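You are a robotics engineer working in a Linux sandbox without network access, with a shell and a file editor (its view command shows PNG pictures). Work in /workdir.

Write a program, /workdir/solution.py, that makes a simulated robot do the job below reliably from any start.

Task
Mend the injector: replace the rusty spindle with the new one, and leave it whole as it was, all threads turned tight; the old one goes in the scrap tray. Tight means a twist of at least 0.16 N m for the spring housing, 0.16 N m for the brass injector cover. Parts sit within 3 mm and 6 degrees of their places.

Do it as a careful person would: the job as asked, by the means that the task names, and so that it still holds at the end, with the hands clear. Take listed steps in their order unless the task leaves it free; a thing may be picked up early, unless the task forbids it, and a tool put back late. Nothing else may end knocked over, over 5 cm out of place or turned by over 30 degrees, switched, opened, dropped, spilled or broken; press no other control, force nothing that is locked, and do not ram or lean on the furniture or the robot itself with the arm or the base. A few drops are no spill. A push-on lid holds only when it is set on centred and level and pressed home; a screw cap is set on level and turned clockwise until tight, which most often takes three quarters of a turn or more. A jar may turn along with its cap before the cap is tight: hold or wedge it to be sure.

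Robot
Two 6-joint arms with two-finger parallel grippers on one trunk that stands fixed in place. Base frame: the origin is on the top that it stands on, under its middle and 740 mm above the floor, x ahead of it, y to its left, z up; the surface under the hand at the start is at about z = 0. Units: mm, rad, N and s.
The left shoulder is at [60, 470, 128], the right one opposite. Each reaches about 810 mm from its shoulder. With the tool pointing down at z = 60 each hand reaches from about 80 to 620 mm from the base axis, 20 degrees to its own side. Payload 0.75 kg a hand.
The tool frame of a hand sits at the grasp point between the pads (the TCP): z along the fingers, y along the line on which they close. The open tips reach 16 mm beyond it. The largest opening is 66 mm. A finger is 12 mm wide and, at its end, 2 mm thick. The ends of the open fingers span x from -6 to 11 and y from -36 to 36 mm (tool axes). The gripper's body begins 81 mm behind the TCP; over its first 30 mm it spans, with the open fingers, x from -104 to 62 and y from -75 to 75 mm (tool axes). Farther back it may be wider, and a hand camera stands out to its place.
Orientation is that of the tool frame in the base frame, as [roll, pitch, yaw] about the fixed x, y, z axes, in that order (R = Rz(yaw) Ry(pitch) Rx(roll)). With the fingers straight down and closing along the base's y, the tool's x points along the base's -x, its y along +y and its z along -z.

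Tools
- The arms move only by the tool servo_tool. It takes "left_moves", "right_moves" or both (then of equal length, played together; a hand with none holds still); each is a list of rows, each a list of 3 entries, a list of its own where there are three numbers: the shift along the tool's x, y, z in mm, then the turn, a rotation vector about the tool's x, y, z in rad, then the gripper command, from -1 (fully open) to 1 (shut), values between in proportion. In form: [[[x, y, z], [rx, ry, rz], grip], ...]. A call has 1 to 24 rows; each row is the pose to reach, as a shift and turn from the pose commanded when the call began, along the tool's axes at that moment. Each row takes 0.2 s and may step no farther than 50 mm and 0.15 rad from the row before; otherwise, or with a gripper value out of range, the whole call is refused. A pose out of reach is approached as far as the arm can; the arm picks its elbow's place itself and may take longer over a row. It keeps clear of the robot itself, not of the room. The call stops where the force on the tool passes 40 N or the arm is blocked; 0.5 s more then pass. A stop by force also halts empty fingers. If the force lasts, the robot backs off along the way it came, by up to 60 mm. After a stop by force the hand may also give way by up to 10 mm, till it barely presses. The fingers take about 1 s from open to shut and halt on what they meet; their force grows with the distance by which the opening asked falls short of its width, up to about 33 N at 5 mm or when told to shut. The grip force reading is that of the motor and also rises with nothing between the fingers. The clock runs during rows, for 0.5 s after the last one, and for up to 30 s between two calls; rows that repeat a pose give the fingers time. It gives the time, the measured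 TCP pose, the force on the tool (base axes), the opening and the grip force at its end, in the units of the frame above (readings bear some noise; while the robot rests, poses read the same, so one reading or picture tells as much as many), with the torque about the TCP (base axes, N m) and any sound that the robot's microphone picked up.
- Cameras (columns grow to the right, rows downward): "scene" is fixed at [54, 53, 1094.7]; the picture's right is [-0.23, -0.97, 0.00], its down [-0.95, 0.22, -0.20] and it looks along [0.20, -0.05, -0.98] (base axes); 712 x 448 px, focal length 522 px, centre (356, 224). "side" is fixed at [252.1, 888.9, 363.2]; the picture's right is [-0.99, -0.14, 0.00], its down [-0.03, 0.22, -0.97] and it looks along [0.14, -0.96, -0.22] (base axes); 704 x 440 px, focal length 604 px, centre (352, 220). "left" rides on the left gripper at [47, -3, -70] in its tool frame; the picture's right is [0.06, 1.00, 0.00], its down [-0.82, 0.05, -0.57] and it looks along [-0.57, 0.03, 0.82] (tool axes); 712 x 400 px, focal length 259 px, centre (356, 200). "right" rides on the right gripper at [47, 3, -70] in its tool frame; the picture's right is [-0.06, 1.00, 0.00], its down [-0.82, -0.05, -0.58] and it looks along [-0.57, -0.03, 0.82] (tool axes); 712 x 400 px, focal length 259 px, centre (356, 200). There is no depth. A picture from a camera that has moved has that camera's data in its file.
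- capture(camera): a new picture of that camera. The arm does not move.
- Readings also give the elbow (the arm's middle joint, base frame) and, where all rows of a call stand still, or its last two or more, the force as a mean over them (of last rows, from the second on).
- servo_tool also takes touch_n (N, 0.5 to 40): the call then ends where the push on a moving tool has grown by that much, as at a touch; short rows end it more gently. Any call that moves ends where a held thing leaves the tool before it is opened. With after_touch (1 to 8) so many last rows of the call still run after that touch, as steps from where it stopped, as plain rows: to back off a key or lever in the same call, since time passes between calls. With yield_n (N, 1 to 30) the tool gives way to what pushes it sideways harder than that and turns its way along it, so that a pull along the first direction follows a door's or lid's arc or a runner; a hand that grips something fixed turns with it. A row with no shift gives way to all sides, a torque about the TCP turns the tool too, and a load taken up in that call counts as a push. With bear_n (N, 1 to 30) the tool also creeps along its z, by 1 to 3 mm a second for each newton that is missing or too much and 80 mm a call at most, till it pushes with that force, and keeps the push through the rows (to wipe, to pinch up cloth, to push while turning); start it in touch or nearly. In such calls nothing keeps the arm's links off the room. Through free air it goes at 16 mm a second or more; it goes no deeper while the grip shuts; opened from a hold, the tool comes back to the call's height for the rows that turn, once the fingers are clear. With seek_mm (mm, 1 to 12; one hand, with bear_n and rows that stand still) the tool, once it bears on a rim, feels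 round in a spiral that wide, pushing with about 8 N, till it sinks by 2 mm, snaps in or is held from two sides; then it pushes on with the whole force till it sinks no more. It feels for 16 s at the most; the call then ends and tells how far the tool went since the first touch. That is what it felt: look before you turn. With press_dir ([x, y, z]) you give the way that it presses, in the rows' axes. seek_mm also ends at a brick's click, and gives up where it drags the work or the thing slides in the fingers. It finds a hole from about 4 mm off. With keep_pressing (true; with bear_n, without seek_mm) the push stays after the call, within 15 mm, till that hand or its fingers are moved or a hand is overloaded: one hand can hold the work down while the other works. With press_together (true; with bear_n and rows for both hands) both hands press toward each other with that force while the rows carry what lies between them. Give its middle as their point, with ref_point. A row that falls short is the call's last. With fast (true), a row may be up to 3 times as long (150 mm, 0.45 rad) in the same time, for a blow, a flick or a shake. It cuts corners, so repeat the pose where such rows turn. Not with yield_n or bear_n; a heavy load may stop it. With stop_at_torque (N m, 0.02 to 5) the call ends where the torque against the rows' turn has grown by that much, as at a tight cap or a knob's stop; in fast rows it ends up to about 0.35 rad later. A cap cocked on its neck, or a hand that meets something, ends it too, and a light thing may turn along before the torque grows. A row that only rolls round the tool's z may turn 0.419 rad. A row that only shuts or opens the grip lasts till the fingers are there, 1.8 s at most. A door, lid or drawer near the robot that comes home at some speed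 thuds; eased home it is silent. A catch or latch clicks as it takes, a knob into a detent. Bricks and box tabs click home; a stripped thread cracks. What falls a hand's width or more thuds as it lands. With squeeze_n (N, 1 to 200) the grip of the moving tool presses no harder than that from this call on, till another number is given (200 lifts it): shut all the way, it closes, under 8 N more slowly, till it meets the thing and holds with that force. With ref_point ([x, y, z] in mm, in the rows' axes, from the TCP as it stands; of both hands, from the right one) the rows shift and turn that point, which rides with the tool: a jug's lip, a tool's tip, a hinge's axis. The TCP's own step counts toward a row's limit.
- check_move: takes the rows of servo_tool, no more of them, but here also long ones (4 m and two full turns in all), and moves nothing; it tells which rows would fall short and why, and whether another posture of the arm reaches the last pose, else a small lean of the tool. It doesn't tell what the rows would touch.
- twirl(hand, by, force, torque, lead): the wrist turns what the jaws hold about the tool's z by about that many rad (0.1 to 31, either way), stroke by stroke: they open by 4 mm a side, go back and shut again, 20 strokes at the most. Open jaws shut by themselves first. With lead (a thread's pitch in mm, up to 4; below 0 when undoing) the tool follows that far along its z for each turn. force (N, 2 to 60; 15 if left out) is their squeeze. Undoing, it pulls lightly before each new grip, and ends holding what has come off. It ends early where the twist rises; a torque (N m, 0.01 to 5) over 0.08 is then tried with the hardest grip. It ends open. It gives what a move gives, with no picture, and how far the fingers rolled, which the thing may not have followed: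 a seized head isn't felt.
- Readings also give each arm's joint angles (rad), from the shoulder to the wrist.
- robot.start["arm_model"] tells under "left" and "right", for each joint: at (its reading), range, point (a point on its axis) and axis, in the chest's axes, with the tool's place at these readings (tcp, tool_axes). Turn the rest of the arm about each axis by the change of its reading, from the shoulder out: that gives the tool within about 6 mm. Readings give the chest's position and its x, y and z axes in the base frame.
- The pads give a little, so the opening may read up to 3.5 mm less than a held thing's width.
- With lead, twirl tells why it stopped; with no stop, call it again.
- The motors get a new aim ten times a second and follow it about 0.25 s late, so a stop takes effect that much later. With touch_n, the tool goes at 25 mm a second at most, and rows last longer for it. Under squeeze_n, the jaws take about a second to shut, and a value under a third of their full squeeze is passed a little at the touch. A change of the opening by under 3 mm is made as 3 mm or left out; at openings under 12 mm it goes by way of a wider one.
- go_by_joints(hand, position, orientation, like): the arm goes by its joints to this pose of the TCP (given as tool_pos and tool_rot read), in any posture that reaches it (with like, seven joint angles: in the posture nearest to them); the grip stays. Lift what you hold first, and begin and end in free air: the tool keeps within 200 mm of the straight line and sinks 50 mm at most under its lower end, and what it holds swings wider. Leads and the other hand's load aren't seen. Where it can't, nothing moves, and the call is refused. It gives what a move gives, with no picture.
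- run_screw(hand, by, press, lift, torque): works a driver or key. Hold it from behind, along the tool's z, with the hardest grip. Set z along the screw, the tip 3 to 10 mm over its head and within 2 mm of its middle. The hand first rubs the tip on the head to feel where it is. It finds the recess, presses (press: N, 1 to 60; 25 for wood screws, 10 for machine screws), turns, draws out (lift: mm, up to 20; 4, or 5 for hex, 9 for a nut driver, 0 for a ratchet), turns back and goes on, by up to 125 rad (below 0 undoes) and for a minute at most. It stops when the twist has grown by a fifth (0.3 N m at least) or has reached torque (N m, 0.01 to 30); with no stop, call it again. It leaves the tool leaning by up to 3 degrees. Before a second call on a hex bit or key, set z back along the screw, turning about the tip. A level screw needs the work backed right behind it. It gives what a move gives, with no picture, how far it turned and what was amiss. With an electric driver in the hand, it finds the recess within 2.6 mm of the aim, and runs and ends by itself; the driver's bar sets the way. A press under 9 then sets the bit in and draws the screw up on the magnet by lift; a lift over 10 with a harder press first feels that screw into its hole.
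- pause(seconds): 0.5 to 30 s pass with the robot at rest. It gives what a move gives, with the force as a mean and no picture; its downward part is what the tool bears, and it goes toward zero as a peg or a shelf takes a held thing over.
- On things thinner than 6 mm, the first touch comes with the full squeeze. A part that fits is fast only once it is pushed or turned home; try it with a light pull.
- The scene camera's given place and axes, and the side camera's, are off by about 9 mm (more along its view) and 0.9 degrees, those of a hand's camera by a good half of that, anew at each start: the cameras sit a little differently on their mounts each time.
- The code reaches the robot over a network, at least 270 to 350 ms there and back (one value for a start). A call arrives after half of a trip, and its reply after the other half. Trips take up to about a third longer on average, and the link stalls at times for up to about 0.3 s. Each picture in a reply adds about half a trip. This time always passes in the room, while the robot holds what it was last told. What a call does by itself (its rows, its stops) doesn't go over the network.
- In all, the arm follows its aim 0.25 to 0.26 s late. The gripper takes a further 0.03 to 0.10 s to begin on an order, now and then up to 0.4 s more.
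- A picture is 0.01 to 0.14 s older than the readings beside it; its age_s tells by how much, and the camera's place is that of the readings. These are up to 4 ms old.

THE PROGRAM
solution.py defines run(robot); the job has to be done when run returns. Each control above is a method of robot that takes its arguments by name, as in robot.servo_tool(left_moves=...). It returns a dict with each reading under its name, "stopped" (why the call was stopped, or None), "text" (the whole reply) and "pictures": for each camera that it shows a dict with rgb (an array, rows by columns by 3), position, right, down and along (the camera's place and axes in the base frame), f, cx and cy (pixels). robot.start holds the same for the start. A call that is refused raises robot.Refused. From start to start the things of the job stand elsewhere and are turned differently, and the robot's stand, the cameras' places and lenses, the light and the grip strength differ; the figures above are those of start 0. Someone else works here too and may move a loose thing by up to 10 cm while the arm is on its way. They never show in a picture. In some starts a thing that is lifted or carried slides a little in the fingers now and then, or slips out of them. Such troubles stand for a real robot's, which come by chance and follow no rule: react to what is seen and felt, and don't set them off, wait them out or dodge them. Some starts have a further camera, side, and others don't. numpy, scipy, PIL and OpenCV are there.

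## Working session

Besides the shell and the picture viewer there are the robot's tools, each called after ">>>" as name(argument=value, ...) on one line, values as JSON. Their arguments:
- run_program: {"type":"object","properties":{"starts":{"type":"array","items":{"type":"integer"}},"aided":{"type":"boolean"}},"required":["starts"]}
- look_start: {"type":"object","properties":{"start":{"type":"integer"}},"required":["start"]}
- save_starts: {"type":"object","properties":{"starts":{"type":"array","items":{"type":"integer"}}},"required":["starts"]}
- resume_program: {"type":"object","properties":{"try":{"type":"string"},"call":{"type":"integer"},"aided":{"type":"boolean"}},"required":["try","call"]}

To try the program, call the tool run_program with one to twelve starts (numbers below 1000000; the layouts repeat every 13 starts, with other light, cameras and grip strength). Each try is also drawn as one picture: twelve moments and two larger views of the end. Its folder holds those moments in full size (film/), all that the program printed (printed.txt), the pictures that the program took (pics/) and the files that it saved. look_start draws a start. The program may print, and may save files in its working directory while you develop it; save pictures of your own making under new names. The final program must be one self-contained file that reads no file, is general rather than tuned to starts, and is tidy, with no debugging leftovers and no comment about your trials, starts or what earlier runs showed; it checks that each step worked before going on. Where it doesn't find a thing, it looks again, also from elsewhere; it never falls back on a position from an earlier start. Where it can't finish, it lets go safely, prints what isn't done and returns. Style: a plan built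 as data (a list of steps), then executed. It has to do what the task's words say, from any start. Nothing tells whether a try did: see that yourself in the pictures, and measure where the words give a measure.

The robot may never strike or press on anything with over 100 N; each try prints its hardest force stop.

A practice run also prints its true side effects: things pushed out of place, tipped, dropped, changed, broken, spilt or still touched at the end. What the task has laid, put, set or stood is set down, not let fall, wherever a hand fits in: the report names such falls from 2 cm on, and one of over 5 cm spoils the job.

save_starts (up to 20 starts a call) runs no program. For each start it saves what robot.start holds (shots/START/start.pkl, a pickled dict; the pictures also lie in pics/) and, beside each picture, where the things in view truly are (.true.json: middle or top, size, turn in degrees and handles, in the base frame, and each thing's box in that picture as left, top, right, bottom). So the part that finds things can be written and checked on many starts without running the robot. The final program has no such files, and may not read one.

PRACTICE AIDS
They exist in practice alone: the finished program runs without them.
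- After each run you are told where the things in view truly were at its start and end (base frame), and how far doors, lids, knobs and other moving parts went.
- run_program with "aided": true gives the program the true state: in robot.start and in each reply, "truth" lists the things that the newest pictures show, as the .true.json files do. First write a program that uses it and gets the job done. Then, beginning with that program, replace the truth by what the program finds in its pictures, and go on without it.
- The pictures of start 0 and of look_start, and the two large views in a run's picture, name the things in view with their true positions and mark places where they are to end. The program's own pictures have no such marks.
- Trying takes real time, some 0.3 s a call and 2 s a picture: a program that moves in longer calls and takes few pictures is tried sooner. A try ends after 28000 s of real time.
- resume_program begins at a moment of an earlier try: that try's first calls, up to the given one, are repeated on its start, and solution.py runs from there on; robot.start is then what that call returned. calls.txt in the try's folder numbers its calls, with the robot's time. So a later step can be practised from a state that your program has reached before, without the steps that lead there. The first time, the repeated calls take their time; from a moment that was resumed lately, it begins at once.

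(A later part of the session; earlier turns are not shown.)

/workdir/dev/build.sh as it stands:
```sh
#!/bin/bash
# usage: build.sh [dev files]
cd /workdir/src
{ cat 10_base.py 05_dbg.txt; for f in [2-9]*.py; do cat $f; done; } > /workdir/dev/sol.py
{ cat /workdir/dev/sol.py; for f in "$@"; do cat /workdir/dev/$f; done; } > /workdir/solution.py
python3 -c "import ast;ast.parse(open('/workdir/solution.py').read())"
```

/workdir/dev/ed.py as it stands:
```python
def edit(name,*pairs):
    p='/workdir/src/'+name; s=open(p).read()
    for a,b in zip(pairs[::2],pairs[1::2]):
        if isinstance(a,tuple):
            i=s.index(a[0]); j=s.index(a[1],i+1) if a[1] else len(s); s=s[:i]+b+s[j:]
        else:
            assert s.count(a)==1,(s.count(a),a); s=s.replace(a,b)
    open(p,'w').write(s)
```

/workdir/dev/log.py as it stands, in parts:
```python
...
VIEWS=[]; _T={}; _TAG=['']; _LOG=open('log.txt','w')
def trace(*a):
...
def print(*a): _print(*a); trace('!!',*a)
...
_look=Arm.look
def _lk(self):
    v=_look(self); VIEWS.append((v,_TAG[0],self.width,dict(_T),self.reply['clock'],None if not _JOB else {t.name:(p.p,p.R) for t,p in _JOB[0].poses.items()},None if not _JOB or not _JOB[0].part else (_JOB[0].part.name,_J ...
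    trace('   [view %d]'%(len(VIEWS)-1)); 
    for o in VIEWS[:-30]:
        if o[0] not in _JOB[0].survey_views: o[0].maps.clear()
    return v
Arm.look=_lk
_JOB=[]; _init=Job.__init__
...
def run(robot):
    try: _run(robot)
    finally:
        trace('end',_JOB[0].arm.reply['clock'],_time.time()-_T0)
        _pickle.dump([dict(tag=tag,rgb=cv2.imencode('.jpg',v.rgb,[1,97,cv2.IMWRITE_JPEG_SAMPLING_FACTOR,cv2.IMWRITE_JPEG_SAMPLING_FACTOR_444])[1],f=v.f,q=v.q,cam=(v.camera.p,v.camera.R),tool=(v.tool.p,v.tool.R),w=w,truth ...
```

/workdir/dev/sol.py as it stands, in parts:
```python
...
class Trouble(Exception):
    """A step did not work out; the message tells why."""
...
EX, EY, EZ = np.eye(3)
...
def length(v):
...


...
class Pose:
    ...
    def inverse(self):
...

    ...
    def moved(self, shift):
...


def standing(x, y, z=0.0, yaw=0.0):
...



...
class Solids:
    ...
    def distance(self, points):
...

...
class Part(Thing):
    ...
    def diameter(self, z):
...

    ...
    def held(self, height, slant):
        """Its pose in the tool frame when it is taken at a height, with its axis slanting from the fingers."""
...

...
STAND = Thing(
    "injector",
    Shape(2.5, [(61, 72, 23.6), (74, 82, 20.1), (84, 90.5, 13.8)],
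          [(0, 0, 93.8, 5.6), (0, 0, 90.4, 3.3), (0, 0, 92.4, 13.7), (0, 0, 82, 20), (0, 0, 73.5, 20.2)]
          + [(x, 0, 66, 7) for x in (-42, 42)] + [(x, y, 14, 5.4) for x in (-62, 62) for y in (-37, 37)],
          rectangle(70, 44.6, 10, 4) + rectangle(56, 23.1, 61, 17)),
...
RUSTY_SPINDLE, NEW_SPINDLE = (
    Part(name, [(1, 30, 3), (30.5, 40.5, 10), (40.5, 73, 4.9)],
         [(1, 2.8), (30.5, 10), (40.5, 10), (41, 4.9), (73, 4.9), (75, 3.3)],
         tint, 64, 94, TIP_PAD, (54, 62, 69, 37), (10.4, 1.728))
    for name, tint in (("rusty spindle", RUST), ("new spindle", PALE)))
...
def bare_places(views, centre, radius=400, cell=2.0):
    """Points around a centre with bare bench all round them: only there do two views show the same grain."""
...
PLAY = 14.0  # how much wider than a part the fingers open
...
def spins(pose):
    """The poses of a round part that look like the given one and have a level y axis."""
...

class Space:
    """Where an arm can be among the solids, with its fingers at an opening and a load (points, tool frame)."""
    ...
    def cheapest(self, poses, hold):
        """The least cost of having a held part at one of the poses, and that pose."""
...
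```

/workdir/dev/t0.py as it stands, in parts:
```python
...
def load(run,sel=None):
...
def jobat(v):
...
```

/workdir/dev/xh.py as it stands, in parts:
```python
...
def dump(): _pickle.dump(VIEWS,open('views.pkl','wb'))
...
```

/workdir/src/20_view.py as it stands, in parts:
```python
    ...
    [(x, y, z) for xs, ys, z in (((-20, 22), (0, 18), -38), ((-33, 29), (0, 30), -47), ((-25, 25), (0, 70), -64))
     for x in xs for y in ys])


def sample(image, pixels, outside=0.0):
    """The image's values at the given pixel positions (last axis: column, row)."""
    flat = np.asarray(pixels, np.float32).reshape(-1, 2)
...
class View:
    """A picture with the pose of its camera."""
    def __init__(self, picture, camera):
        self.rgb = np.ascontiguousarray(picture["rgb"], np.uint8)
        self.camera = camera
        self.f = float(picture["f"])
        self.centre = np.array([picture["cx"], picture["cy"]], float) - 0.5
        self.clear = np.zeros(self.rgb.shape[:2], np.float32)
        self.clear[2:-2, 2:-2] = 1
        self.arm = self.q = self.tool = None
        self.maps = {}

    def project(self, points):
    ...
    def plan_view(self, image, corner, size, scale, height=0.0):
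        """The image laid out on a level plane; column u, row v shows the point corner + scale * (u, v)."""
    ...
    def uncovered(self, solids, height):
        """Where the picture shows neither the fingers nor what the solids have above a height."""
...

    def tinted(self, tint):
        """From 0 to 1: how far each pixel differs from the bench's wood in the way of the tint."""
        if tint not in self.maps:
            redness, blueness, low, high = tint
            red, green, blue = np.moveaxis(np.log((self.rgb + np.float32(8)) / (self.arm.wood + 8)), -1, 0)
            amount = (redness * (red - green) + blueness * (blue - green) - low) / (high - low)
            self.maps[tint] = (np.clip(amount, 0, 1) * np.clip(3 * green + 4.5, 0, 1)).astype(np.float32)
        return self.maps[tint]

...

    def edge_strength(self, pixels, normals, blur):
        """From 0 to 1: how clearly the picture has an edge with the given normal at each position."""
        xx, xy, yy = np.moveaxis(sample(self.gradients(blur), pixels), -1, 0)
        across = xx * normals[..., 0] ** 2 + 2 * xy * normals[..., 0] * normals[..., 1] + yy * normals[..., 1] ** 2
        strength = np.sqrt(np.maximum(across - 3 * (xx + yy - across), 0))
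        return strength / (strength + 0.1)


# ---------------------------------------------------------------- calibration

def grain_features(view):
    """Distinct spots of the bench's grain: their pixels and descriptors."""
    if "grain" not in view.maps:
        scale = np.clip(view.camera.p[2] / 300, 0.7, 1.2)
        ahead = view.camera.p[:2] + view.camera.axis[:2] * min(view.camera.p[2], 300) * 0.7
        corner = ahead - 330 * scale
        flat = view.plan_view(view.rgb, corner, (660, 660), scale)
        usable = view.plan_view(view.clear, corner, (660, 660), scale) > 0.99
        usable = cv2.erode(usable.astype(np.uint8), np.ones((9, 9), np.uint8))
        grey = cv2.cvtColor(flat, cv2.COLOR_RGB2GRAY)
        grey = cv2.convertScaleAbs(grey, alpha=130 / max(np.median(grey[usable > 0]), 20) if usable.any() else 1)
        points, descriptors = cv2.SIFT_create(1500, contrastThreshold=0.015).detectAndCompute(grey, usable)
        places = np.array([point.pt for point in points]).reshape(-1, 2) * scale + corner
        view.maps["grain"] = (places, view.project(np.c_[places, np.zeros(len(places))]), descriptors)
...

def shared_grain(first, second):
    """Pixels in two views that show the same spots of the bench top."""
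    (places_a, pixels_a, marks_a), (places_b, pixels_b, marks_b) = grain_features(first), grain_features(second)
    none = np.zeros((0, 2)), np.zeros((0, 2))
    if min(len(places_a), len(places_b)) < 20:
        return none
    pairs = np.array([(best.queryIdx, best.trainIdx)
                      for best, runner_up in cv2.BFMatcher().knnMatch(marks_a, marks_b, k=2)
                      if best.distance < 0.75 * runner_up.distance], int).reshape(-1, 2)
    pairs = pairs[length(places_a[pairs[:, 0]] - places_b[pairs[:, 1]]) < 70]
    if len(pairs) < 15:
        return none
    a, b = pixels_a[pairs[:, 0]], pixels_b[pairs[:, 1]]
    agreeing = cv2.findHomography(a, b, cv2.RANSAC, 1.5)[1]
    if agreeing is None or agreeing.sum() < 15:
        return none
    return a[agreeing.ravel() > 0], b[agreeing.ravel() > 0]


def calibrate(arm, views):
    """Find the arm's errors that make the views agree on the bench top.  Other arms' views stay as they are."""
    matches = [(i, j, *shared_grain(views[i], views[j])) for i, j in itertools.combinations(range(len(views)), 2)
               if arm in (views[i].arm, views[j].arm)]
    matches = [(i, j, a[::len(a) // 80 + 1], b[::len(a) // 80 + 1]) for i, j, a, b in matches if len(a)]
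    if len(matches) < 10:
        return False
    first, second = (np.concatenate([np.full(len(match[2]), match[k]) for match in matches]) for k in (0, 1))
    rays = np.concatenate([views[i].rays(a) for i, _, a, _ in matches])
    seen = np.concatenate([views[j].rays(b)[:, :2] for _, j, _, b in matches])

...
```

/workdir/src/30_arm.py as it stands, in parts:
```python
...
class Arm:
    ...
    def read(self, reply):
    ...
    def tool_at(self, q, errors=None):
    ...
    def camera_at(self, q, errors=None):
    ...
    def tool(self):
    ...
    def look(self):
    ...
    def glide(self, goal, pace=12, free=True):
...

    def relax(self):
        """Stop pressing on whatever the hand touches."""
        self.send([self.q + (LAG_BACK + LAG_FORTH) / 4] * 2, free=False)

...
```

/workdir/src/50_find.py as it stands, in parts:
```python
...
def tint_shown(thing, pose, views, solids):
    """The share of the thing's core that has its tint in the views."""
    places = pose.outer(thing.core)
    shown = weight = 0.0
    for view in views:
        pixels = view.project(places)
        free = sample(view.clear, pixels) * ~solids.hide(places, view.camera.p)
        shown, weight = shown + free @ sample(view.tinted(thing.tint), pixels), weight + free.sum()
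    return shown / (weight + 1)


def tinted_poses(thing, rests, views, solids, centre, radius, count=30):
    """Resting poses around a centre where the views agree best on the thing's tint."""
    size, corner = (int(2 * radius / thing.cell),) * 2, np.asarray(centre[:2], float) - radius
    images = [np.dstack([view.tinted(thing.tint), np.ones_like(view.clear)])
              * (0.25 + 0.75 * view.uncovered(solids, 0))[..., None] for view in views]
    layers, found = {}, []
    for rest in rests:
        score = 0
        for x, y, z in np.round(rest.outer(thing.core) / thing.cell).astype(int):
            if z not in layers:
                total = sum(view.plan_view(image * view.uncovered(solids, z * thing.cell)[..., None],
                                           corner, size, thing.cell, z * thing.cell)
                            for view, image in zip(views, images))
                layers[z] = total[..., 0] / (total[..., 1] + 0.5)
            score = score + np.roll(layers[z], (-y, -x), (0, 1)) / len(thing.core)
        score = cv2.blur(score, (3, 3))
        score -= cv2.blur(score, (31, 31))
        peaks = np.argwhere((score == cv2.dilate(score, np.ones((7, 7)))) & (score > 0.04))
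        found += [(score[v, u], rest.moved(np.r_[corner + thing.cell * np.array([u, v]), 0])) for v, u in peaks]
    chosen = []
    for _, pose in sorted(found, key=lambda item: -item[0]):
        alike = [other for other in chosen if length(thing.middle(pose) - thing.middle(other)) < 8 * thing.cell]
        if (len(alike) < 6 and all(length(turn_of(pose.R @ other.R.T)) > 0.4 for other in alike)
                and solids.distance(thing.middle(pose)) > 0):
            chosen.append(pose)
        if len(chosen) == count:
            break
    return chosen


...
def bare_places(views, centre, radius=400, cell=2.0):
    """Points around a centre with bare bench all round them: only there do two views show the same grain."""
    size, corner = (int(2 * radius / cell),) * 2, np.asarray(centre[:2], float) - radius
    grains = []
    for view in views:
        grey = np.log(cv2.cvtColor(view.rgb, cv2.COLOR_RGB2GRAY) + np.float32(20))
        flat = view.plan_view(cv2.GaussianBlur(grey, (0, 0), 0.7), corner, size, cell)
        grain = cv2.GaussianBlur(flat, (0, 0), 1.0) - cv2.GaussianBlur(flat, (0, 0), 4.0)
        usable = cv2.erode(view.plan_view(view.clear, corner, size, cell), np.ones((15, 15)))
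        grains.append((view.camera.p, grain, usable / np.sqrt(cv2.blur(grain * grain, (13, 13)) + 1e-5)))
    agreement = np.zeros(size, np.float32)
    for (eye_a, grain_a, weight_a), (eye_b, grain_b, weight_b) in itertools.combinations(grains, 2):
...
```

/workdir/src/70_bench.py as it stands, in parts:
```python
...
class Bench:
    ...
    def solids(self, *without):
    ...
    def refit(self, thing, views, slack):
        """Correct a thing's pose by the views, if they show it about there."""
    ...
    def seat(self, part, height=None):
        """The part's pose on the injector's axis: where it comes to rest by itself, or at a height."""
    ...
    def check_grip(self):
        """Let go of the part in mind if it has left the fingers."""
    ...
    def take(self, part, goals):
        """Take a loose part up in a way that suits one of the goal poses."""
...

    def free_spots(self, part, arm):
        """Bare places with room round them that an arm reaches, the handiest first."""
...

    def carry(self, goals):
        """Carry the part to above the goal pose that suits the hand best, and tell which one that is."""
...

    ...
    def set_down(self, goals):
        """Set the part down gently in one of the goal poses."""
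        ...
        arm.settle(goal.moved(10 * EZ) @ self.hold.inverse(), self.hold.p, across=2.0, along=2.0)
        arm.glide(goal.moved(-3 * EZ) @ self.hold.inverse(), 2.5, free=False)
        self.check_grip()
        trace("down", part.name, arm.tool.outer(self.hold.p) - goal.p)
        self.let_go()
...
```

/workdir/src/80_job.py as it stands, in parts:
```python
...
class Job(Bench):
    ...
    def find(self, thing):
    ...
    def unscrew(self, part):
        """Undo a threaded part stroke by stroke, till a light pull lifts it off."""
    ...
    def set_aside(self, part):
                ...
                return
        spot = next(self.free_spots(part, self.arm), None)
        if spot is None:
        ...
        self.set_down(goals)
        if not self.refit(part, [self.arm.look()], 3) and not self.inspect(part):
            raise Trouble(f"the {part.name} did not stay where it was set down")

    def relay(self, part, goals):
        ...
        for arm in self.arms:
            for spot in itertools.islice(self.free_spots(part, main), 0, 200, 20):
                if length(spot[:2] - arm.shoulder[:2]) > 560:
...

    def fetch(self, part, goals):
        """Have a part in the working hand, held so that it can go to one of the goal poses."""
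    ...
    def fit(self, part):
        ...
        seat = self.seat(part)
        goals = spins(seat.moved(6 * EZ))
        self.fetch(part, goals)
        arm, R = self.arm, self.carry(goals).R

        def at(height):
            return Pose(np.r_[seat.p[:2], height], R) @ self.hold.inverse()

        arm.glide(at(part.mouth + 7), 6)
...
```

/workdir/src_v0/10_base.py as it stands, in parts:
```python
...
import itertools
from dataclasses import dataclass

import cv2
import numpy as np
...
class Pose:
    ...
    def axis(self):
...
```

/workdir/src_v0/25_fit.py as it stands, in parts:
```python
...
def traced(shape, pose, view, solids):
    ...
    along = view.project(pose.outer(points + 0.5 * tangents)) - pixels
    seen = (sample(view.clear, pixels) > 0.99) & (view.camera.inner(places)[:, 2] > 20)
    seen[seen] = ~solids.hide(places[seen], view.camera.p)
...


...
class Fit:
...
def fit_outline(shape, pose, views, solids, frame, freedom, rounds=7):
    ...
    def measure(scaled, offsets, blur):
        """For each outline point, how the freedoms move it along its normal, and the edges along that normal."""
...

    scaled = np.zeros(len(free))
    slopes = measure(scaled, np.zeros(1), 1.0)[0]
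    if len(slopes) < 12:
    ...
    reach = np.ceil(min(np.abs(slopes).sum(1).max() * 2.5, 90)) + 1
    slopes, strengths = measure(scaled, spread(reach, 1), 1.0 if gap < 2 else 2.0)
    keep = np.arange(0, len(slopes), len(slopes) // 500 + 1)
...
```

View /workdir/runs/017_start2/film.png

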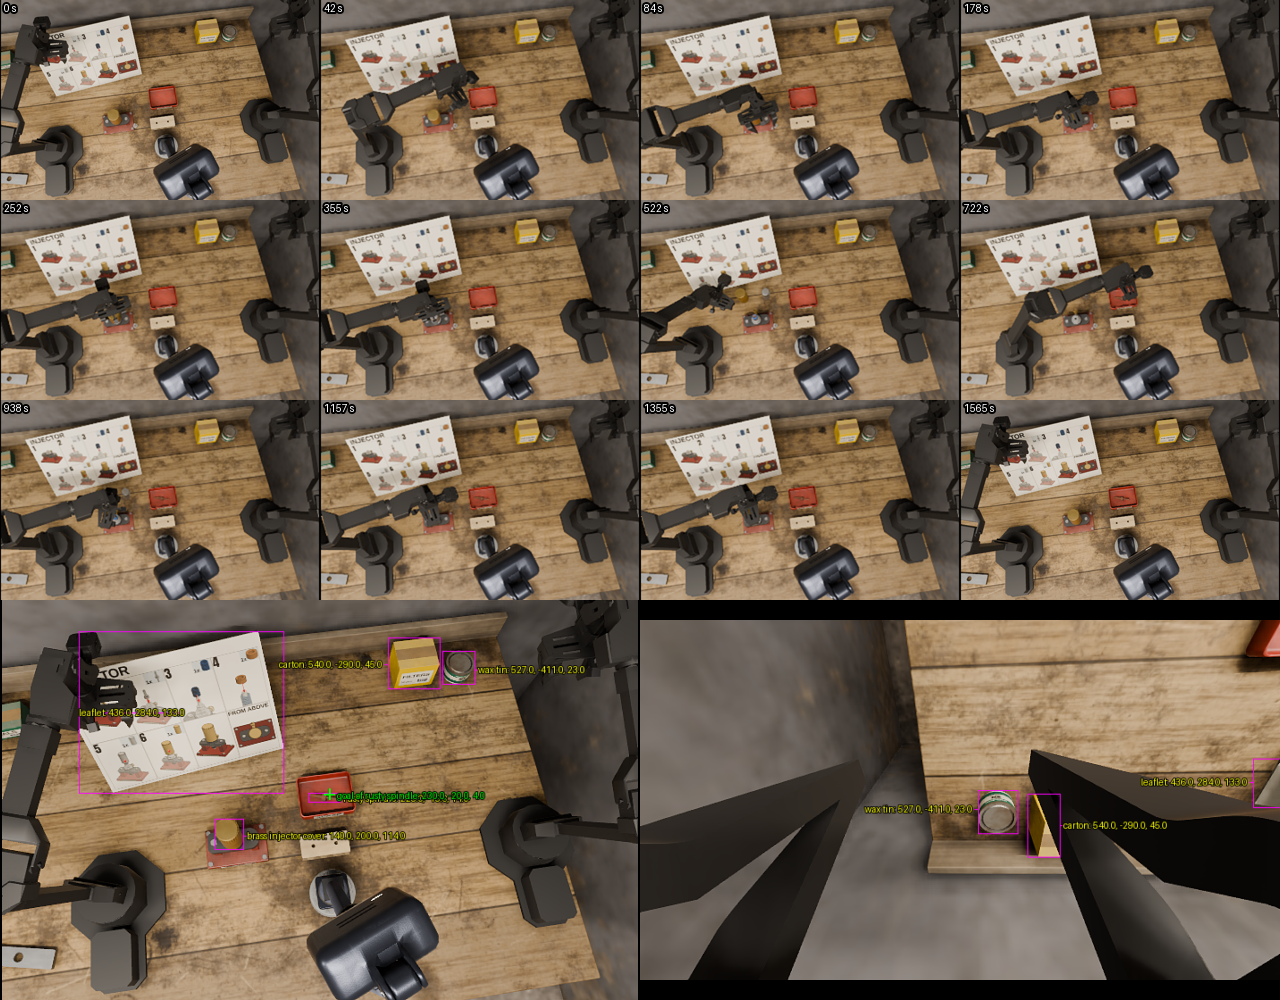

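```bash
cd /workdir/dev; cat > e_tmp.py <<'EOF'
from ed import edit
edit('10_base.py',"from dataclasses import dataclass\n","from dataclasses import dataclass\nfrom functools import cached_property, lru_cache\n")
edit('20_view.py',
"""        self.clear = np.zeros(self.rgb.shape[:2], np.float32)
        self.clear[2:-2, 2:-2] = 1
        self.arm = self.q = self.tool = None
        self.maps = {}
""","""        self.clear = np.zeros(self.rgb.shape[:2], np.uint8)
        self.clear[2:-2, 2:-2] = 1
        self.arm = self.q = self.tool = None
""",
("    def tinted(self, tint):","    def edge_strength"),
'''    def tinted(self, tint, colours):
        """From 0 to 1: how far each colour differs from the bench's wood in the way of the tint."""
        redness, blueness, low, high = tint
        red, green, blue = np.moveaxis(np.log((colours + np.float32(8)) / np.float32(self.arm.wood + 8)), -1, 0)
        amount = (redness * (red - green) + blueness * (blue - green) - low) / (high - low)
        return np.clip(amount, 0, 1) * np.clip(3 * green + 4.5, 0, 1)

    @lru_cache(maxsize=22)
    def gradients(self, blur):
        """Products gx gx, gx gy, gy gy of the colour gradients, which tell how strong an edge is in any direction."""
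        logs = cv2.GaussianBlur(cv2.log(self.rgb + np.float32(25)), (0, 0), blur)
        channels = cv2.transform(logs, EDGE_COLOURS * np.hypot(blur, 1.2) / 8)
        gx, gy = cv2.Sobel(channels, -1, 1, 0), cv2.Sobel(channels, -1, 0, 1)
        return cv2.merge([cv2.transform(product, np.ones((1, 3))) for product in (gx * gx, gx * gy, gy * gy)])

''',
("        return strength / (strength + 0.1)\n","def shared_grain"),
'''        return strength / (strength + 0.1)

    @cached_property
    def grain(self):
        """Distinct spots of the bench's grain: their rough places, their pixels and their descriptors."""
        scale = np.clip(self.camera.p[2] / 300, 0.7, 1.2)
        corner = self.camera.p[:2] + self.camera.axis[:2] * min(self.camera.p[2], 300) * 0.7 - 330 * scale
        grey = cv2.cvtColor(self.plan_view(self.rgb, corner, (660, 660), scale), cv2.COLOR_RGB2GRAY)
        usable = cv2.erode(self.plan_view(self.clear, corner, (660, 660), scale), np.ones((11, 11), np.uint8))
        grey = cv2.convertScaleAbs(grey, alpha=130 / max(np.median(grey[usable > 0]), 20) if usable.any() else 1)
        points, descriptors = cv2.SIFT_create(1500, contrastThreshold=0.015).detectAndCompute(grey, usable)
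        places = np.array([point.pt for point in points]).reshape(-1, 2) * scale + corner
        return places, self.project(np.c_[places, np.zeros(len(places))]), descriptors


# ---------------------------------------------------------------- calibration

''',
"grain_features(first), grain_features(second)","first.grain, second.grain",
"""     for x in xs for y in ys])

""","""     for x in xs for y in ys])
# Edges are sought in brightness and in two colour contrasts.
EDGE_COLOURS = np.array([[0.4, 0.4, 0.2], [1.5, -1.5, 0], [0.6, 0.6, -1.2]])

""",
"    matches = [(i, j, *shared_grain(","    View.gradients.cache_clear()\n    matches = [(i, j, *shared_grain(")
edit('25_fit.py',"(sample(view.clear, pixels) > 0.99)","(sample(view.clear, pixels) > 0)",
"measure(scaled, np.zeros(1), 1.0)[0]","measure(scaled, np.zeros(1), 0.8)[0]",
"1.0 if gap < 2 else 2.0","0.8 if gap < 2 else 2.0")
edit('50_find.py',
"free @ sample(view.tinted(thing.tint), pixels)","free @ view.tinted(thing.tint, sample(view.rgb, pixels))",
("    images = [np.dstack([view.tinted","    for rest in rests:"),
'''    images = [np.uint8(np.dstack([view.tinted(thing.tint, view.rgb), view.clear])
                       * (50 + 150 * view.uncovered(solids, 0))[..., None]) for view in views]
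    layers, found = {}, []
''',
'''                total = sum(view.plan_view(image * view.uncovered(solids, z * thing.cell)[..., None],
                                           corner, size, thing.cell, z * thing.cell)
                            for view, image in zip(views, images))
''','''                total = sum(view.plan_view(image * view.uncovered(solids, z * thing.cell)[..., None],
                                           corner, size, thing.cell, z * thing.cell) / np.float32(200)
                            for view, image in zip(views, images))
''',
"np.ones((15, 15)))","np.ones((17, 17)))")
EOF
python3 e_tmp.py; ./build.sh log.py; python3 t12.py
```

```text
import                 rss 91 peak 91 MB cpu 0.6
load                   rss 139 peak 139 MB cpu 0.6
calib                  rss 207 peak 238 MB cpu 4.1
leaflet                rss 263 peak 282 MB cpu 6.1
scrap tray             rss 264 peak 282 MB cpu 7.8
cover                  rss 264 peak 282 MB cpu 9.0
stand                  rss 264 peak 282 MB cpu 12.4
block                  rss 264 peak 282 MB cpu 13.9
calib2                 rss 251 peak 282 MB cpu 20.7
refit                  rss 279 peak 282 MB cpu 22.1
spindle                rss 291 peak 300 MB cpu 27.1
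bare                   rss 292 peak 300 MB cpu 27.3
viewpoints             rss 292 peak 300 MB cpu 27.4
grasp                  rss 292 peak 300 MB cpu 28.6
{'leaflet': array([440.94, 289.97,   0.88]), 'scrap tray': array([240.95, -16.8 ,   1.95]), 'brass injector cover': array([147.53, 202.72,  74.69]), 'injector': array([147.51, 202.58,   0.83]), 'spindle block': array([119.81,   2.46,   1.13]), 'new spindle': array([117.21, 125.14,   0.48])}
         4140117 function calls (4138045 primitive calls) in 16.844 seconds

   Ordered by: internal time
   List reduced from 460 to 18 due to restriction <18>

   ncalls  tottime  percall  cumtime  percall filename:lineno(function)
      265    2.894    0.011    2.894    0.011 {method 'knnMatch' of 'cv2.DescriptorMatcher' objects}
       21    1.647    0.078    1.647    0.078 {method 'detectAndCompute' of 'cv2.Feature2D' objects}
    10501    1.129    0.000    2.319    0.000 /workdir/dev/sol.py:134(hide)
    22890    1.027    0.000    1.027    0.000 {method 'reduceat' of 'numpy.ufunc' objects}
      176    0.579    0.003    6.385    0.036 /workdir/dev/sol.py:368(fit_outline)
      408    0.516    0.001    0.904    0.002 /workdir/dev/sol.py:802(<genexpr>)
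   144962    0.410    0.000    0.410    0.000 {method 'reduce' of 'numpy.ufunc' objects}
      916    0.398    0.000    5.404    0.006 /workdir/dev/sol.py:381(measure)
     7816    0.366    0.000    0.599    0.000 /workdir/dev/sol.py:325(hides)
    46610    0.343    0.000    0.514    0.000 /workdir/dev/sol.py:180(project)
    18908    0.342    0.000    0.342    0.000 {remap}
     7816    0.334    0.000    1.537    0.000 /workdir/dev/sol.py:336(outline)
    22890    0.327    0.000    0.327    0.000 /workdir/dev/sol.py:128(beyond)
      468    0.287    0.001    0.287    0.001 {warpPerspective}
    13707    0.270    0.000    0.558    0.000 /workdir/dev/sol.py:445(joints_for)
     5833    0.269    0.000    0.866    0.000 /workdir/dev/sol.py:228(edge_strength)
     2591    0.243    0.000    0.295    0.000 /workdir/dev/sol.py:213(tinted)
    61565    0.236    0.000    0.252    0.000 /workdir/dev/sol.py:96(outer)
```

```bash
cd /workdir/dev; cat > e_tmp.py <<'EOF'
from ed import edit
edit('70_bench.py',
("    def free_spots(self, part, arm):","    def carry(self"),
'''    def free_spots(self, part):
        """Bare places with room round them, the handiest for the working arm first."""
        points, room = self.bare
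        gaps = self.solids(part).distance(points + 20 * EZ)
        reach = length(points[:, :2] - self.arms[0].shoulder[:2])
        merit = (np.minimum(gaps, 90) + np.minimum(room, 70) - 0.5 * length(points - self.poses[STAND].p)
                 + 0.7 * np.minimum(reach, 300) - 0.5 * np.maximum(reach, 480))
        if NEW_SPINDLE in self.poses and part is not NEW_SPINDLE:
            merit += 0.7 * np.minimum(length(points - self.poses[NEW_SPINDLE].p), 220)
        spots = []
        for index in np.argsort(-merit):
            if gaps[index] > 50 and reach[index] < 620 and all(length(points[index] - spot) > 25 for spot in spots):
                spots.append(points[index])
        return spots

    def parking(self, part):
        """The poses of a part on the handiest free place where the hand can stand it."""
        hold = self.hold if self.part else part.held(part.holds[0], 0)
        space = Space(self.arm, self.solids(part), part.diameter(part.holds[0]) + PLAY)
        options = [spins(standing(*spot)) for spot in self.free_spots(part)]
        for limit in (7, 12, np.inf):
            for goals in options:
                if space.cheapest(goals, hold)[0] < limit:
                    return goals
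        raise Trouble(f"there is no free place for the {part.name}")

''',
'''        arm.glide(goal.moved(-3 * EZ) @ self.hold.inverse(), 2.5, free=False)
        self.check_grip()
''','''        arm.lower(goal @ self.hold.inverse(), 2.5)
        self.check_grip()
''')
edit('30_arm.py',
"    def relax(self):",
'''    def lower(self, goal, pace):
        """Go down to a pose at which the load comes to rest, and on while the joints' friction holds the hand up."""
        beyond = 3.0
        for _ in range(3):
            before = self.tool.p[2]
            self.glide(goal.moved(-beyond * EZ), pace, free=False)
            short = self.tool.p[2] - goal.p[2]
            if short < 1.5 or before - self.tool.p[2] < 0.7:
                break
            beyond += min(short, 8)

    def relax(self):''')
edit('80_job.py',
("        spot = next(self.free_spots(part, self.arm), None)","        if not self.refit(part, [self.arm.look()], 3)"),
'''            if part.threaded:
                self.unscrew(part)
            else:
                self.take(part, self.parking(part))
        self.set_down(self.parking(part))
''',
"itertools.islice(self.free_spots(part, main), 0, 200, 20)","self.free_spots(part)[:40:2]",
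'''        goals = spins(seat.moved(6 * EZ))
        self.fetch(part, goals)
''','''        goals = spins(seat.moved(6 * EZ))
        if not self.part:
            self.find(part)
            if length(self.poses[part].p - seat.p) < 2.5:
                return
        self.fetch(part, goals)
''')
EOF
python3 e_tmp.py
python3 - <<'EOF'
s=open('/workdir/dev/log.py').read()
i=s.index("def _lk(self):"); j=s.index("Arm.look=_lk")
s=s[:i]+'''def _lk(self):
    v=_look(self); J=_JOB[0]
    VIEWS.append(dict(tag=_TAG[0],rgb=cv2.imencode('.jpg',v.rgb,[1,97,cv2.IMWRITE_JPEG_SAMPLING_FACTOR,cv2.IMWRITE_JPEG_SAMPLING_FACTOR_444])[1],f=v.f,q=v.q,w=self.width,truth=dict(_T),clock=self.reply['clock'],
        poses={t.name:(p.p,p.R) for t,p in J.poses.items()},held=None if not J.part else (J.part.name,J.hold.p,J.hold.R),side=self.side))
    trace('   [view %d]'%(len(VIEWS)-1))
    return v
'''+s[j:]
i=s.index("        trace('end'")
s=s[:i]+'''        import resource
        trace('end',_JOB[0].arm.reply['clock'],_time.time()-_T0,'cpu',_time.process_time(),'MB',resource.getrusage(0).ru_maxrss//1024)
        for d in VIEWS:
            a=[a for a in _JOB[0].arms if a.side==d['side']][0]; c,t=a.camera_at(d['q']),a.tool_at(d['q'])
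            d.update(cam=(c.p,c.R),tool=(t.p,t.R),wood=a.wood,errors=a.errors)
        _pickle.dump(VIEWS,open('views.pkl','wb'))
cv2.setNumThreads(1)
'''
open('/workdir/dev/log.py','w').write(s)
EOF
./build.sh log.py; cat > t13.py <<'EOF'
from t0 import *
sol.trace=lambda *a:None
V=load('017_start10'); v=V[-1]
j=jobat(v); j.bare=bare_places(V[:21],j.poses[STAND].p)
print(j.part.name, len(j.free_spots(j.part)))
sp=Space(j.arm,j.solids(j.part),35)
for s in j.free_spots(j.part)[:12]: print(s, sp.cheapest(spins(standing(*s)),j.hold)[0])
t=time.time(); print(j.parking(j.part)[0].p,time.time()-t)
EOF
python3 t13.py; python3 -c "import threadpoolctl" 
```

```text
bronze spring collar 178
[-16.18 167.88   0.  ] inf
[ 33.82 157.88   0.  ] inf
[ 53.82 137.88   0.  ] inf
[ 13.82 177.88   0.  ] inf
[-36.18 187.88   0.  ] inf
[  3.82 147.88   0.  ] inf
[ 73.82 117.88   0.  ] inf
[-46.18 157.88   0.  ] inf
[ 23.82 127.88   0.  ] inf
[ -6.18 197.88   0.  ] inf
[ 43.82 187.88   0.  ] inf
[-66.18 197.88   0.  ] inf
[373.82 207.88   0.  ] 0.5371298789978027Traceback (most recent call last):
  File "<string>", line 1, in <module>
    import threadpoolctl
ModuleNotFoundError: No module named 'threadpoolctl'
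```

>>> run_program(starts=[1,3,4,5,6,7,8,11,12], aided=true)

```text
start 1: the program ran to its end; ended at 1348 s after 644 calls; force stops 0; side effects: none; picture: runs/018_start1/film.png
truly, at the start (base frame, mm): new spindle middle [268.0, 126.0, 38.0], turned -62.0 degrees; brass injector cover middle [240.0, 200.0, 114.0], turned -90.0 degrees; scrap tray top [330.0, -20.0, 4.0], turned -90.0 degrees; leaflet middle [450.0, 304.0, 133.0], turned -76.0 degrees; wax tin middle [627.0, -411.0, 23.0], turned -83.0 degrees
truly, at the end (base frame, mm): new spindle middle [240.0, 200.0, 102.0], turned -47.0 degrees; brass injector cover middle [240.0, 200.0, 114.0], turned -57.0 degrees; rusty spindle middle [329.0, -13.0, 14.0], turned 162.0 degrees; scrap tray top [330.0, -20.0, 4.0], turned -90.0 degrees; leaflet middle [450.0, 304.0, 133.0], turned -76.0 degrees
The injector is mended.

start 3: the program ran to its end; ended at 1306 s after 638 calls; force stops 0; side effects: none; picture: runs/018_start3/film.png
truly, at the start (base frame, mm): new spindle middle [156.0, 72.0, 38.0], turned 33.0 degrees; brass injector cover middle [140.0, 150.0, 114.0], turned -90.0 degrees; scrap tray top [230.0, -70.0, 4.0], turned -90.0 degrees; leaflet middle [386.0, 277.0, 133.0], turned -105.0 degrees; wax tin middle [527.0, -461.0, 23.0], turned -83.0 degrees; carton middle [540.0, -340.0, 45.0], turned -90.0 degrees
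truly, at the end (base frame, mm): new spindle middle [140.0, 150.0, 102.0], turned 92.0 degrees; brass injector cover middle [140.0, 150.0, 114.0], turned -74.0 degrees; rusty spindle middle [225.0, -66.0, 14.0], turned 179.0 degrees; scrap tray top [230.0, -70.0, 4.0], turned -90.0 degrees; leaflet middle [386.0, 277.0, 133.0], turned -105.0 degrees; wax tin middle [527.0, -461.0, 23.0], turned -83.0 degrees; carton middle [540.0, -340.0, 45.0], turned -90.0 degrees
The injector is mended.

start 4: the program ran to its end; ended at 369 s after 169 calls; force stops 0; side effects: none; picture: runs/018_start4/film.png
truly, at the start (base frame, mm): new spindle middle [142.0, 124.0, 38.0], turned -27.0 degrees; brass injector cover middle [140.0, 200.0, 114.0], turned -90.0 degrees; scrap tray top [230.0, -20.0, 4.0], turned -90.0 degrees; leaflet middle [320.0, 292.0, 133.0], turned -78.0 degrees; wax tin middle [527.0, -411.0, 23.0], turned -83.0 degrees; carton middle [540.0, -290.0, 45.0], turned -90.0 degrees
truly, at the end (base frame, mm): new spindle middle [142.0, 124.0, 38.0], turned -27.0 degrees; blue pressure spring middle [140.0, 200.0, 118.0], turned -90.0 degrees; bronze spring collar middle [140.0, 200.0, 136.0], turned -90.0 degrees; spring housing middle [342.0, 9.0, 32.0], turned -107.0 degrees; brass injector cover middle [160.0, 330.0, 40.0], turned -48.0 degrees; rusty spindle middle [140.0, 200.0, 102.0], turned -90.0 degrees; scrap tray top [230.0, -20.0, 4.0], turned -90.0 degrees; scrap tray middle [230.0, -20.0, 14.0], turned -90.0 degrees; spindle block middle [110.0, 0.0, 15.0], turned -90.0 degrees; leaflet middle [320.0, 292.0, 133.0], turned -78.0 degrees; wax tin middle [527.0, -411.0, 23.0], turned -83.0 degrees; carton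 middle [540.0, -290.0, 45.0], turned -90.0 degrees
Trouble in the step 'set the collar aside': there is no free place for the bronze spring collar
Trouble in the step 'set the collar aside': there is no free place for the bronze spring collar
Trouble in the step 'set the collar aside': there is no free place for the bronze spring collar
Trouble in the step 'set the collar aside': there is no free place for the bronze spring collar
Trouble in the step 'set the collar aside': there is no free place for the bronze spring collar
Trouble in the step 'set the collar aside': there is no free place for the bronze spring collar
Not done: set the collar aside; set the spring aside; lay the rusty spindle in the scrap tray; fit the new spindle; fit the spring; fit the collar; fit the spring housing; tighten the spring housing; fit the cover; tighten the cover; withdraw the hand

start 5: the program ran to its end; ended at 1283 s after 635 calls; force stops 0; side effects: none; picture: runs/018_start5/film.png
truly, at the start (base frame, mm): new spindle middle [173.0, 71.0, 38.0], turned -168.0 degrees; brass injector cover middle [240.0, 200.0, 114.0], turned -90.0 degrees; scrap tray top [330.0, -20.0, 4.0], turned -90.0 degrees; leaflet middle [478.0, 310.0, 133.0], turned -77.0 degrees; wax tin middle [627.0, -411.0, 23.0], turned -83.0 degrees
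truly, at the end (base frame, mm): new spindle middle [240.0, 200.0, 102.0], turned -154.0 degrees; brass injector cover middle [240.0, 200.0, 114.0], turned -62.0 degrees; rusty spindle middle [327.0, -10.0, 14.0], turned 164.0 degrees; scrap tray top [330.0, -20.0, 4.0], turned -90.0 degrees; leaflet middle [478.0, 310.0, 133.0], turned -77.0 degrees; wax tin middle [627.0, -411.0, 23.0], turned -83.0 degrees
The injector is mended.

start 6: the program ran to its end; ended at 619 s after 282 calls; force stops 0; side effects: none; picture: runs/018_start6/film.png
truly, at the start (base frame, mm): new spindle middle [96.0, -139.0, 10.0], turned 114.0 degrees; brass injector cover middle [240.0, 200.0, 114.0], turned -90.0 degrees; scrap tray top [315.0, 52.0, 4.0], turned 72.0 degrees; leaflet middle [552.0, 183.0, 133.0], turned -85.0 degrees
truly, at the end (base frame, mm): new spindle middle [96.0, -139.0, 10.0], turned 114.0 degrees; blue pressure spring middle [129.0, 199.0, 13.0], turned -105.0 degrees; bronze spring collar middle [211.0, 70.0, 6.0], turned -105.0 degrees; spring housing middle [358.0, 290.0, 32.0], turned -24.0 degrees; brass injector cover middle [369.0, 191.0, 40.0], turned -45.0 degrees; rusty spindle middle [321.0, 54.0, 14.0], turned 122.0 degrees; scrap tray top [315.0, 52.0, 4.0], turned 72.0 degrees; scrap tray middle [315.0, 52.0, 14.0], turned 72.0 degrees; spindle block middle [136.0, 2.0, 15.0], turned -72.0 degrees; leaflet middle [552.0, 183.0, 133.0], turned -85.0 degrees
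Trouble in the step 'fit the new spindle': the new spindle is out of reach
Trouble in the step 'fit the new spindle': the new spindle is out of reach
Trouble in the step 'fit the new spindle': the new spindle is out of reach
Trouble in the step 'fit the new spindle': the new spindle is out of reach
Trouble in the step 'fit the new spindle': the new spindle is out of reach
Trouble in the step 'fit the new spindle': the new spindle is out of reach
Not done: fit the new spindle; fit the spring; fit the collar; fit the spring housing; tighten the spring housing; fit the cover; tighten the cover; withdraw the hand

start 7: the program ran to its end; ended at 1429 s after 689 calls; force stops 0; side effects: none; picture: runs/018_start7/film.png
truly, at the start (base frame, mm): new spindle middle [191.0, 186.0, 38.0], turned 100.0 degrees; brass injector cover middle [140.0, 200.0, 114.0], turned -90.0 degrees; scrap tray top [230.0, -20.0, 4.0], turned -90.0 degrees; leaflet middle [470.0, 165.0, 133.0], turned -87.0 degrees; wax tin middle [527.0, -411.0, 23.0], turned -83.0 degrees; carton middle [540.0, -290.0, 45.0], turned -90.0 degrees
truly, at the end (base frame, mm): brass injector cover middle [140.0, 200.0, 114.0], turned -54.0 degrees; rusty spindle middle [238.0, -13.0, 14.0], turned 147.0 degrees; scrap tray top [230.0, -20.0, 4.0], turned -90.0 degrees; leaflet middle [470.0, 165.0, 133.0], turned -87.0 degrees; wax tin middle [527.0, -411.0, 23.0], turned -83.0 degrees; carton middle [540.0, -290.0, 45.0], turned -90.0 degrees
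Trouble in the step 'fit the cover': the brass injector cover does not sit on its seat
The injector is mended.

start 8: the program ran to its end; ended at 1346 s after 649 calls; force stops 0; side effects: none; picture: runs/018_start8/film.png
truly, at the start (base frame, mm): new spindle middle [134.0, 44.0, 38.0], turned 53.0 degrees; brass injector cover middle [190.0, 200.0, 114.0], turned -90.0 degrees; scrap tray top [280.0, -20.0, 4.0], turned -90.0 degrees; leaflet middle [408.0, 287.0, 133.0], turned -95.0 degrees; wax tin middle [577.0, -411.0, 23.0], turned -83.0 degrees; carton middle [590.0, -290.0, 45.0], turned -90.0 degrees; spindle block middle [97.0, 66.0, 15.0], turned -78.0 degrees
truly, at the end (base frame, mm): new spindle middle [190.0, 200.0, 102.0], turned 143.0 degrees; brass injector cover middle [190.0, 200.0, 114.0], turned -55.0 degrees; rusty spindle middle [279.0, -11.0, 14.0], turned 158.0 degrees; scrap tray top [280.0, -20.0, 4.0], turned -90.0 degrees; leaflet middle [408.0, 287.0, 133.0], turned -95.0 degrees; wax tin middle [577.0, -411.0, 23.0], turned -83.0 degrees; carton middle [590.0, -290.0, 45.0], turned -90.0 degrees; spindle block middle [97.0, 66.0, 15.0], turned -78.0 degrees
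The injector is mended.

start 11: the program ran to its end; ended at 1357 s after 649 calls; force stops 0; side effects: none; picture: runs/018_start11/film.png
truly, at the start (base frame, mm): new spindle middle [242.0, 69.0, 10.0], turned 172.0 degrees; brass injector cover middle [240.0, 200.0, 114.0], turned -90.0 degrees; scrap tray top [330.0, -20.0, 4.0], turned -90.0 degrees; leaflet middle [465.0, 301.0, 133.0], turned -83.0 degrees; wax tin middle [627.0, -411.0, 23.0], turned -83.0 degrees
truly, at the end (base frame, mm): new spindle middle [240.0, 200.0, 102.0], turned 27.0 degrees; brass injector cover middle [240.0, 200.0, 114.0], turned -58.0 degrees; rusty spindle middle [336.0, -12.0, 14.0], turned 130.0 degrees; scrap tray top [330.0, -20.0, 4.0], turned -90.0 degrees; leaflet middle [465.0, 301.0, 133.0], turned -83.0 degrees; wax tin middle [627.0, -411.0, 23.0], turned -83.0 degrees
Trouble in the step 'set the spring aside': the left arm fell short
Trouble in the step 'set the spring aside': the left arm fell short
Trouble in the step 'set the spring aside': the left arm fell short
The injector is mended.

start 12: the program ran to its end; ended at 417 s after 197 calls; force stops 0; side effects: inj collar is still touched; picture: runs/018_start12/film.png
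truly, at the start (base frame, mm): new spindle middle [146.0, 56.0, 10.0], turned -104.0 degrees; brass injector cover middle [340.0, 200.0, 114.0], turned -90.0 degrees; scrap tray top [430.0, -20.0, 4.0], turned -90.0 degrees; spindle block middle [244.0, 43.0, 15.0], turned -102.0 degrees; leaflet middle [633.0, 289.0, 133.0], turned -74.0 degrees
truly, at the end (base frame, mm): new spindle middle [146.0, 56.0, 10.0], turned -104.0 degrees; blue pressure spring middle [340.0, 201.0, 118.0], turned -91.0 degrees; bronze spring collar middle [339.0, 202.0, 162.0], turned -93.0 degrees; spring housing middle [460.0, 221.0, 32.0], turned -48.0 degrees; brass injector cover middle [338.0, 361.0, 40.0], turned -41.0 degrees; rusty spindle middle [340.0, 200.0, 102.0], turned -90.0 degrees; scrap tray top [430.0, -20.0, 4.0], turned -90.0 degrees; spindle block middle [244.0, 43.0, 15.0], turned -102.0 degrees; scrap tray middle [430.0, -20.0, 14.0], turned -90.0 degrees; leaflet middle [633.0, 289.0, 133.0], turned -74.0 degrees
Trouble in the step 'set the collar aside': there is no free place for the bronze spring collar
Trouble in the step 'set the collar aside': there is no free place for the bronze spring collar
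Trouble in the step 'set the collar aside': there is no free place for the bronze spring collar
Trouble in the step 'set the collar aside': there is no free place for the bronze spring collar
Trouble in the step 'set the collar aside': there is no free place for the bronze spring collar
Trouble in the step 'set the collar aside': there is no free place for the bronze spring collar
Not done: set the collar aside; set the spring aside; lay the rusty spindle in the scrap tray; fit the new spindle; fit the spring; fit the collar; fit the spring housing; tighten the spring housing; fit the cover; tighten the cover; withdraw the hand
```

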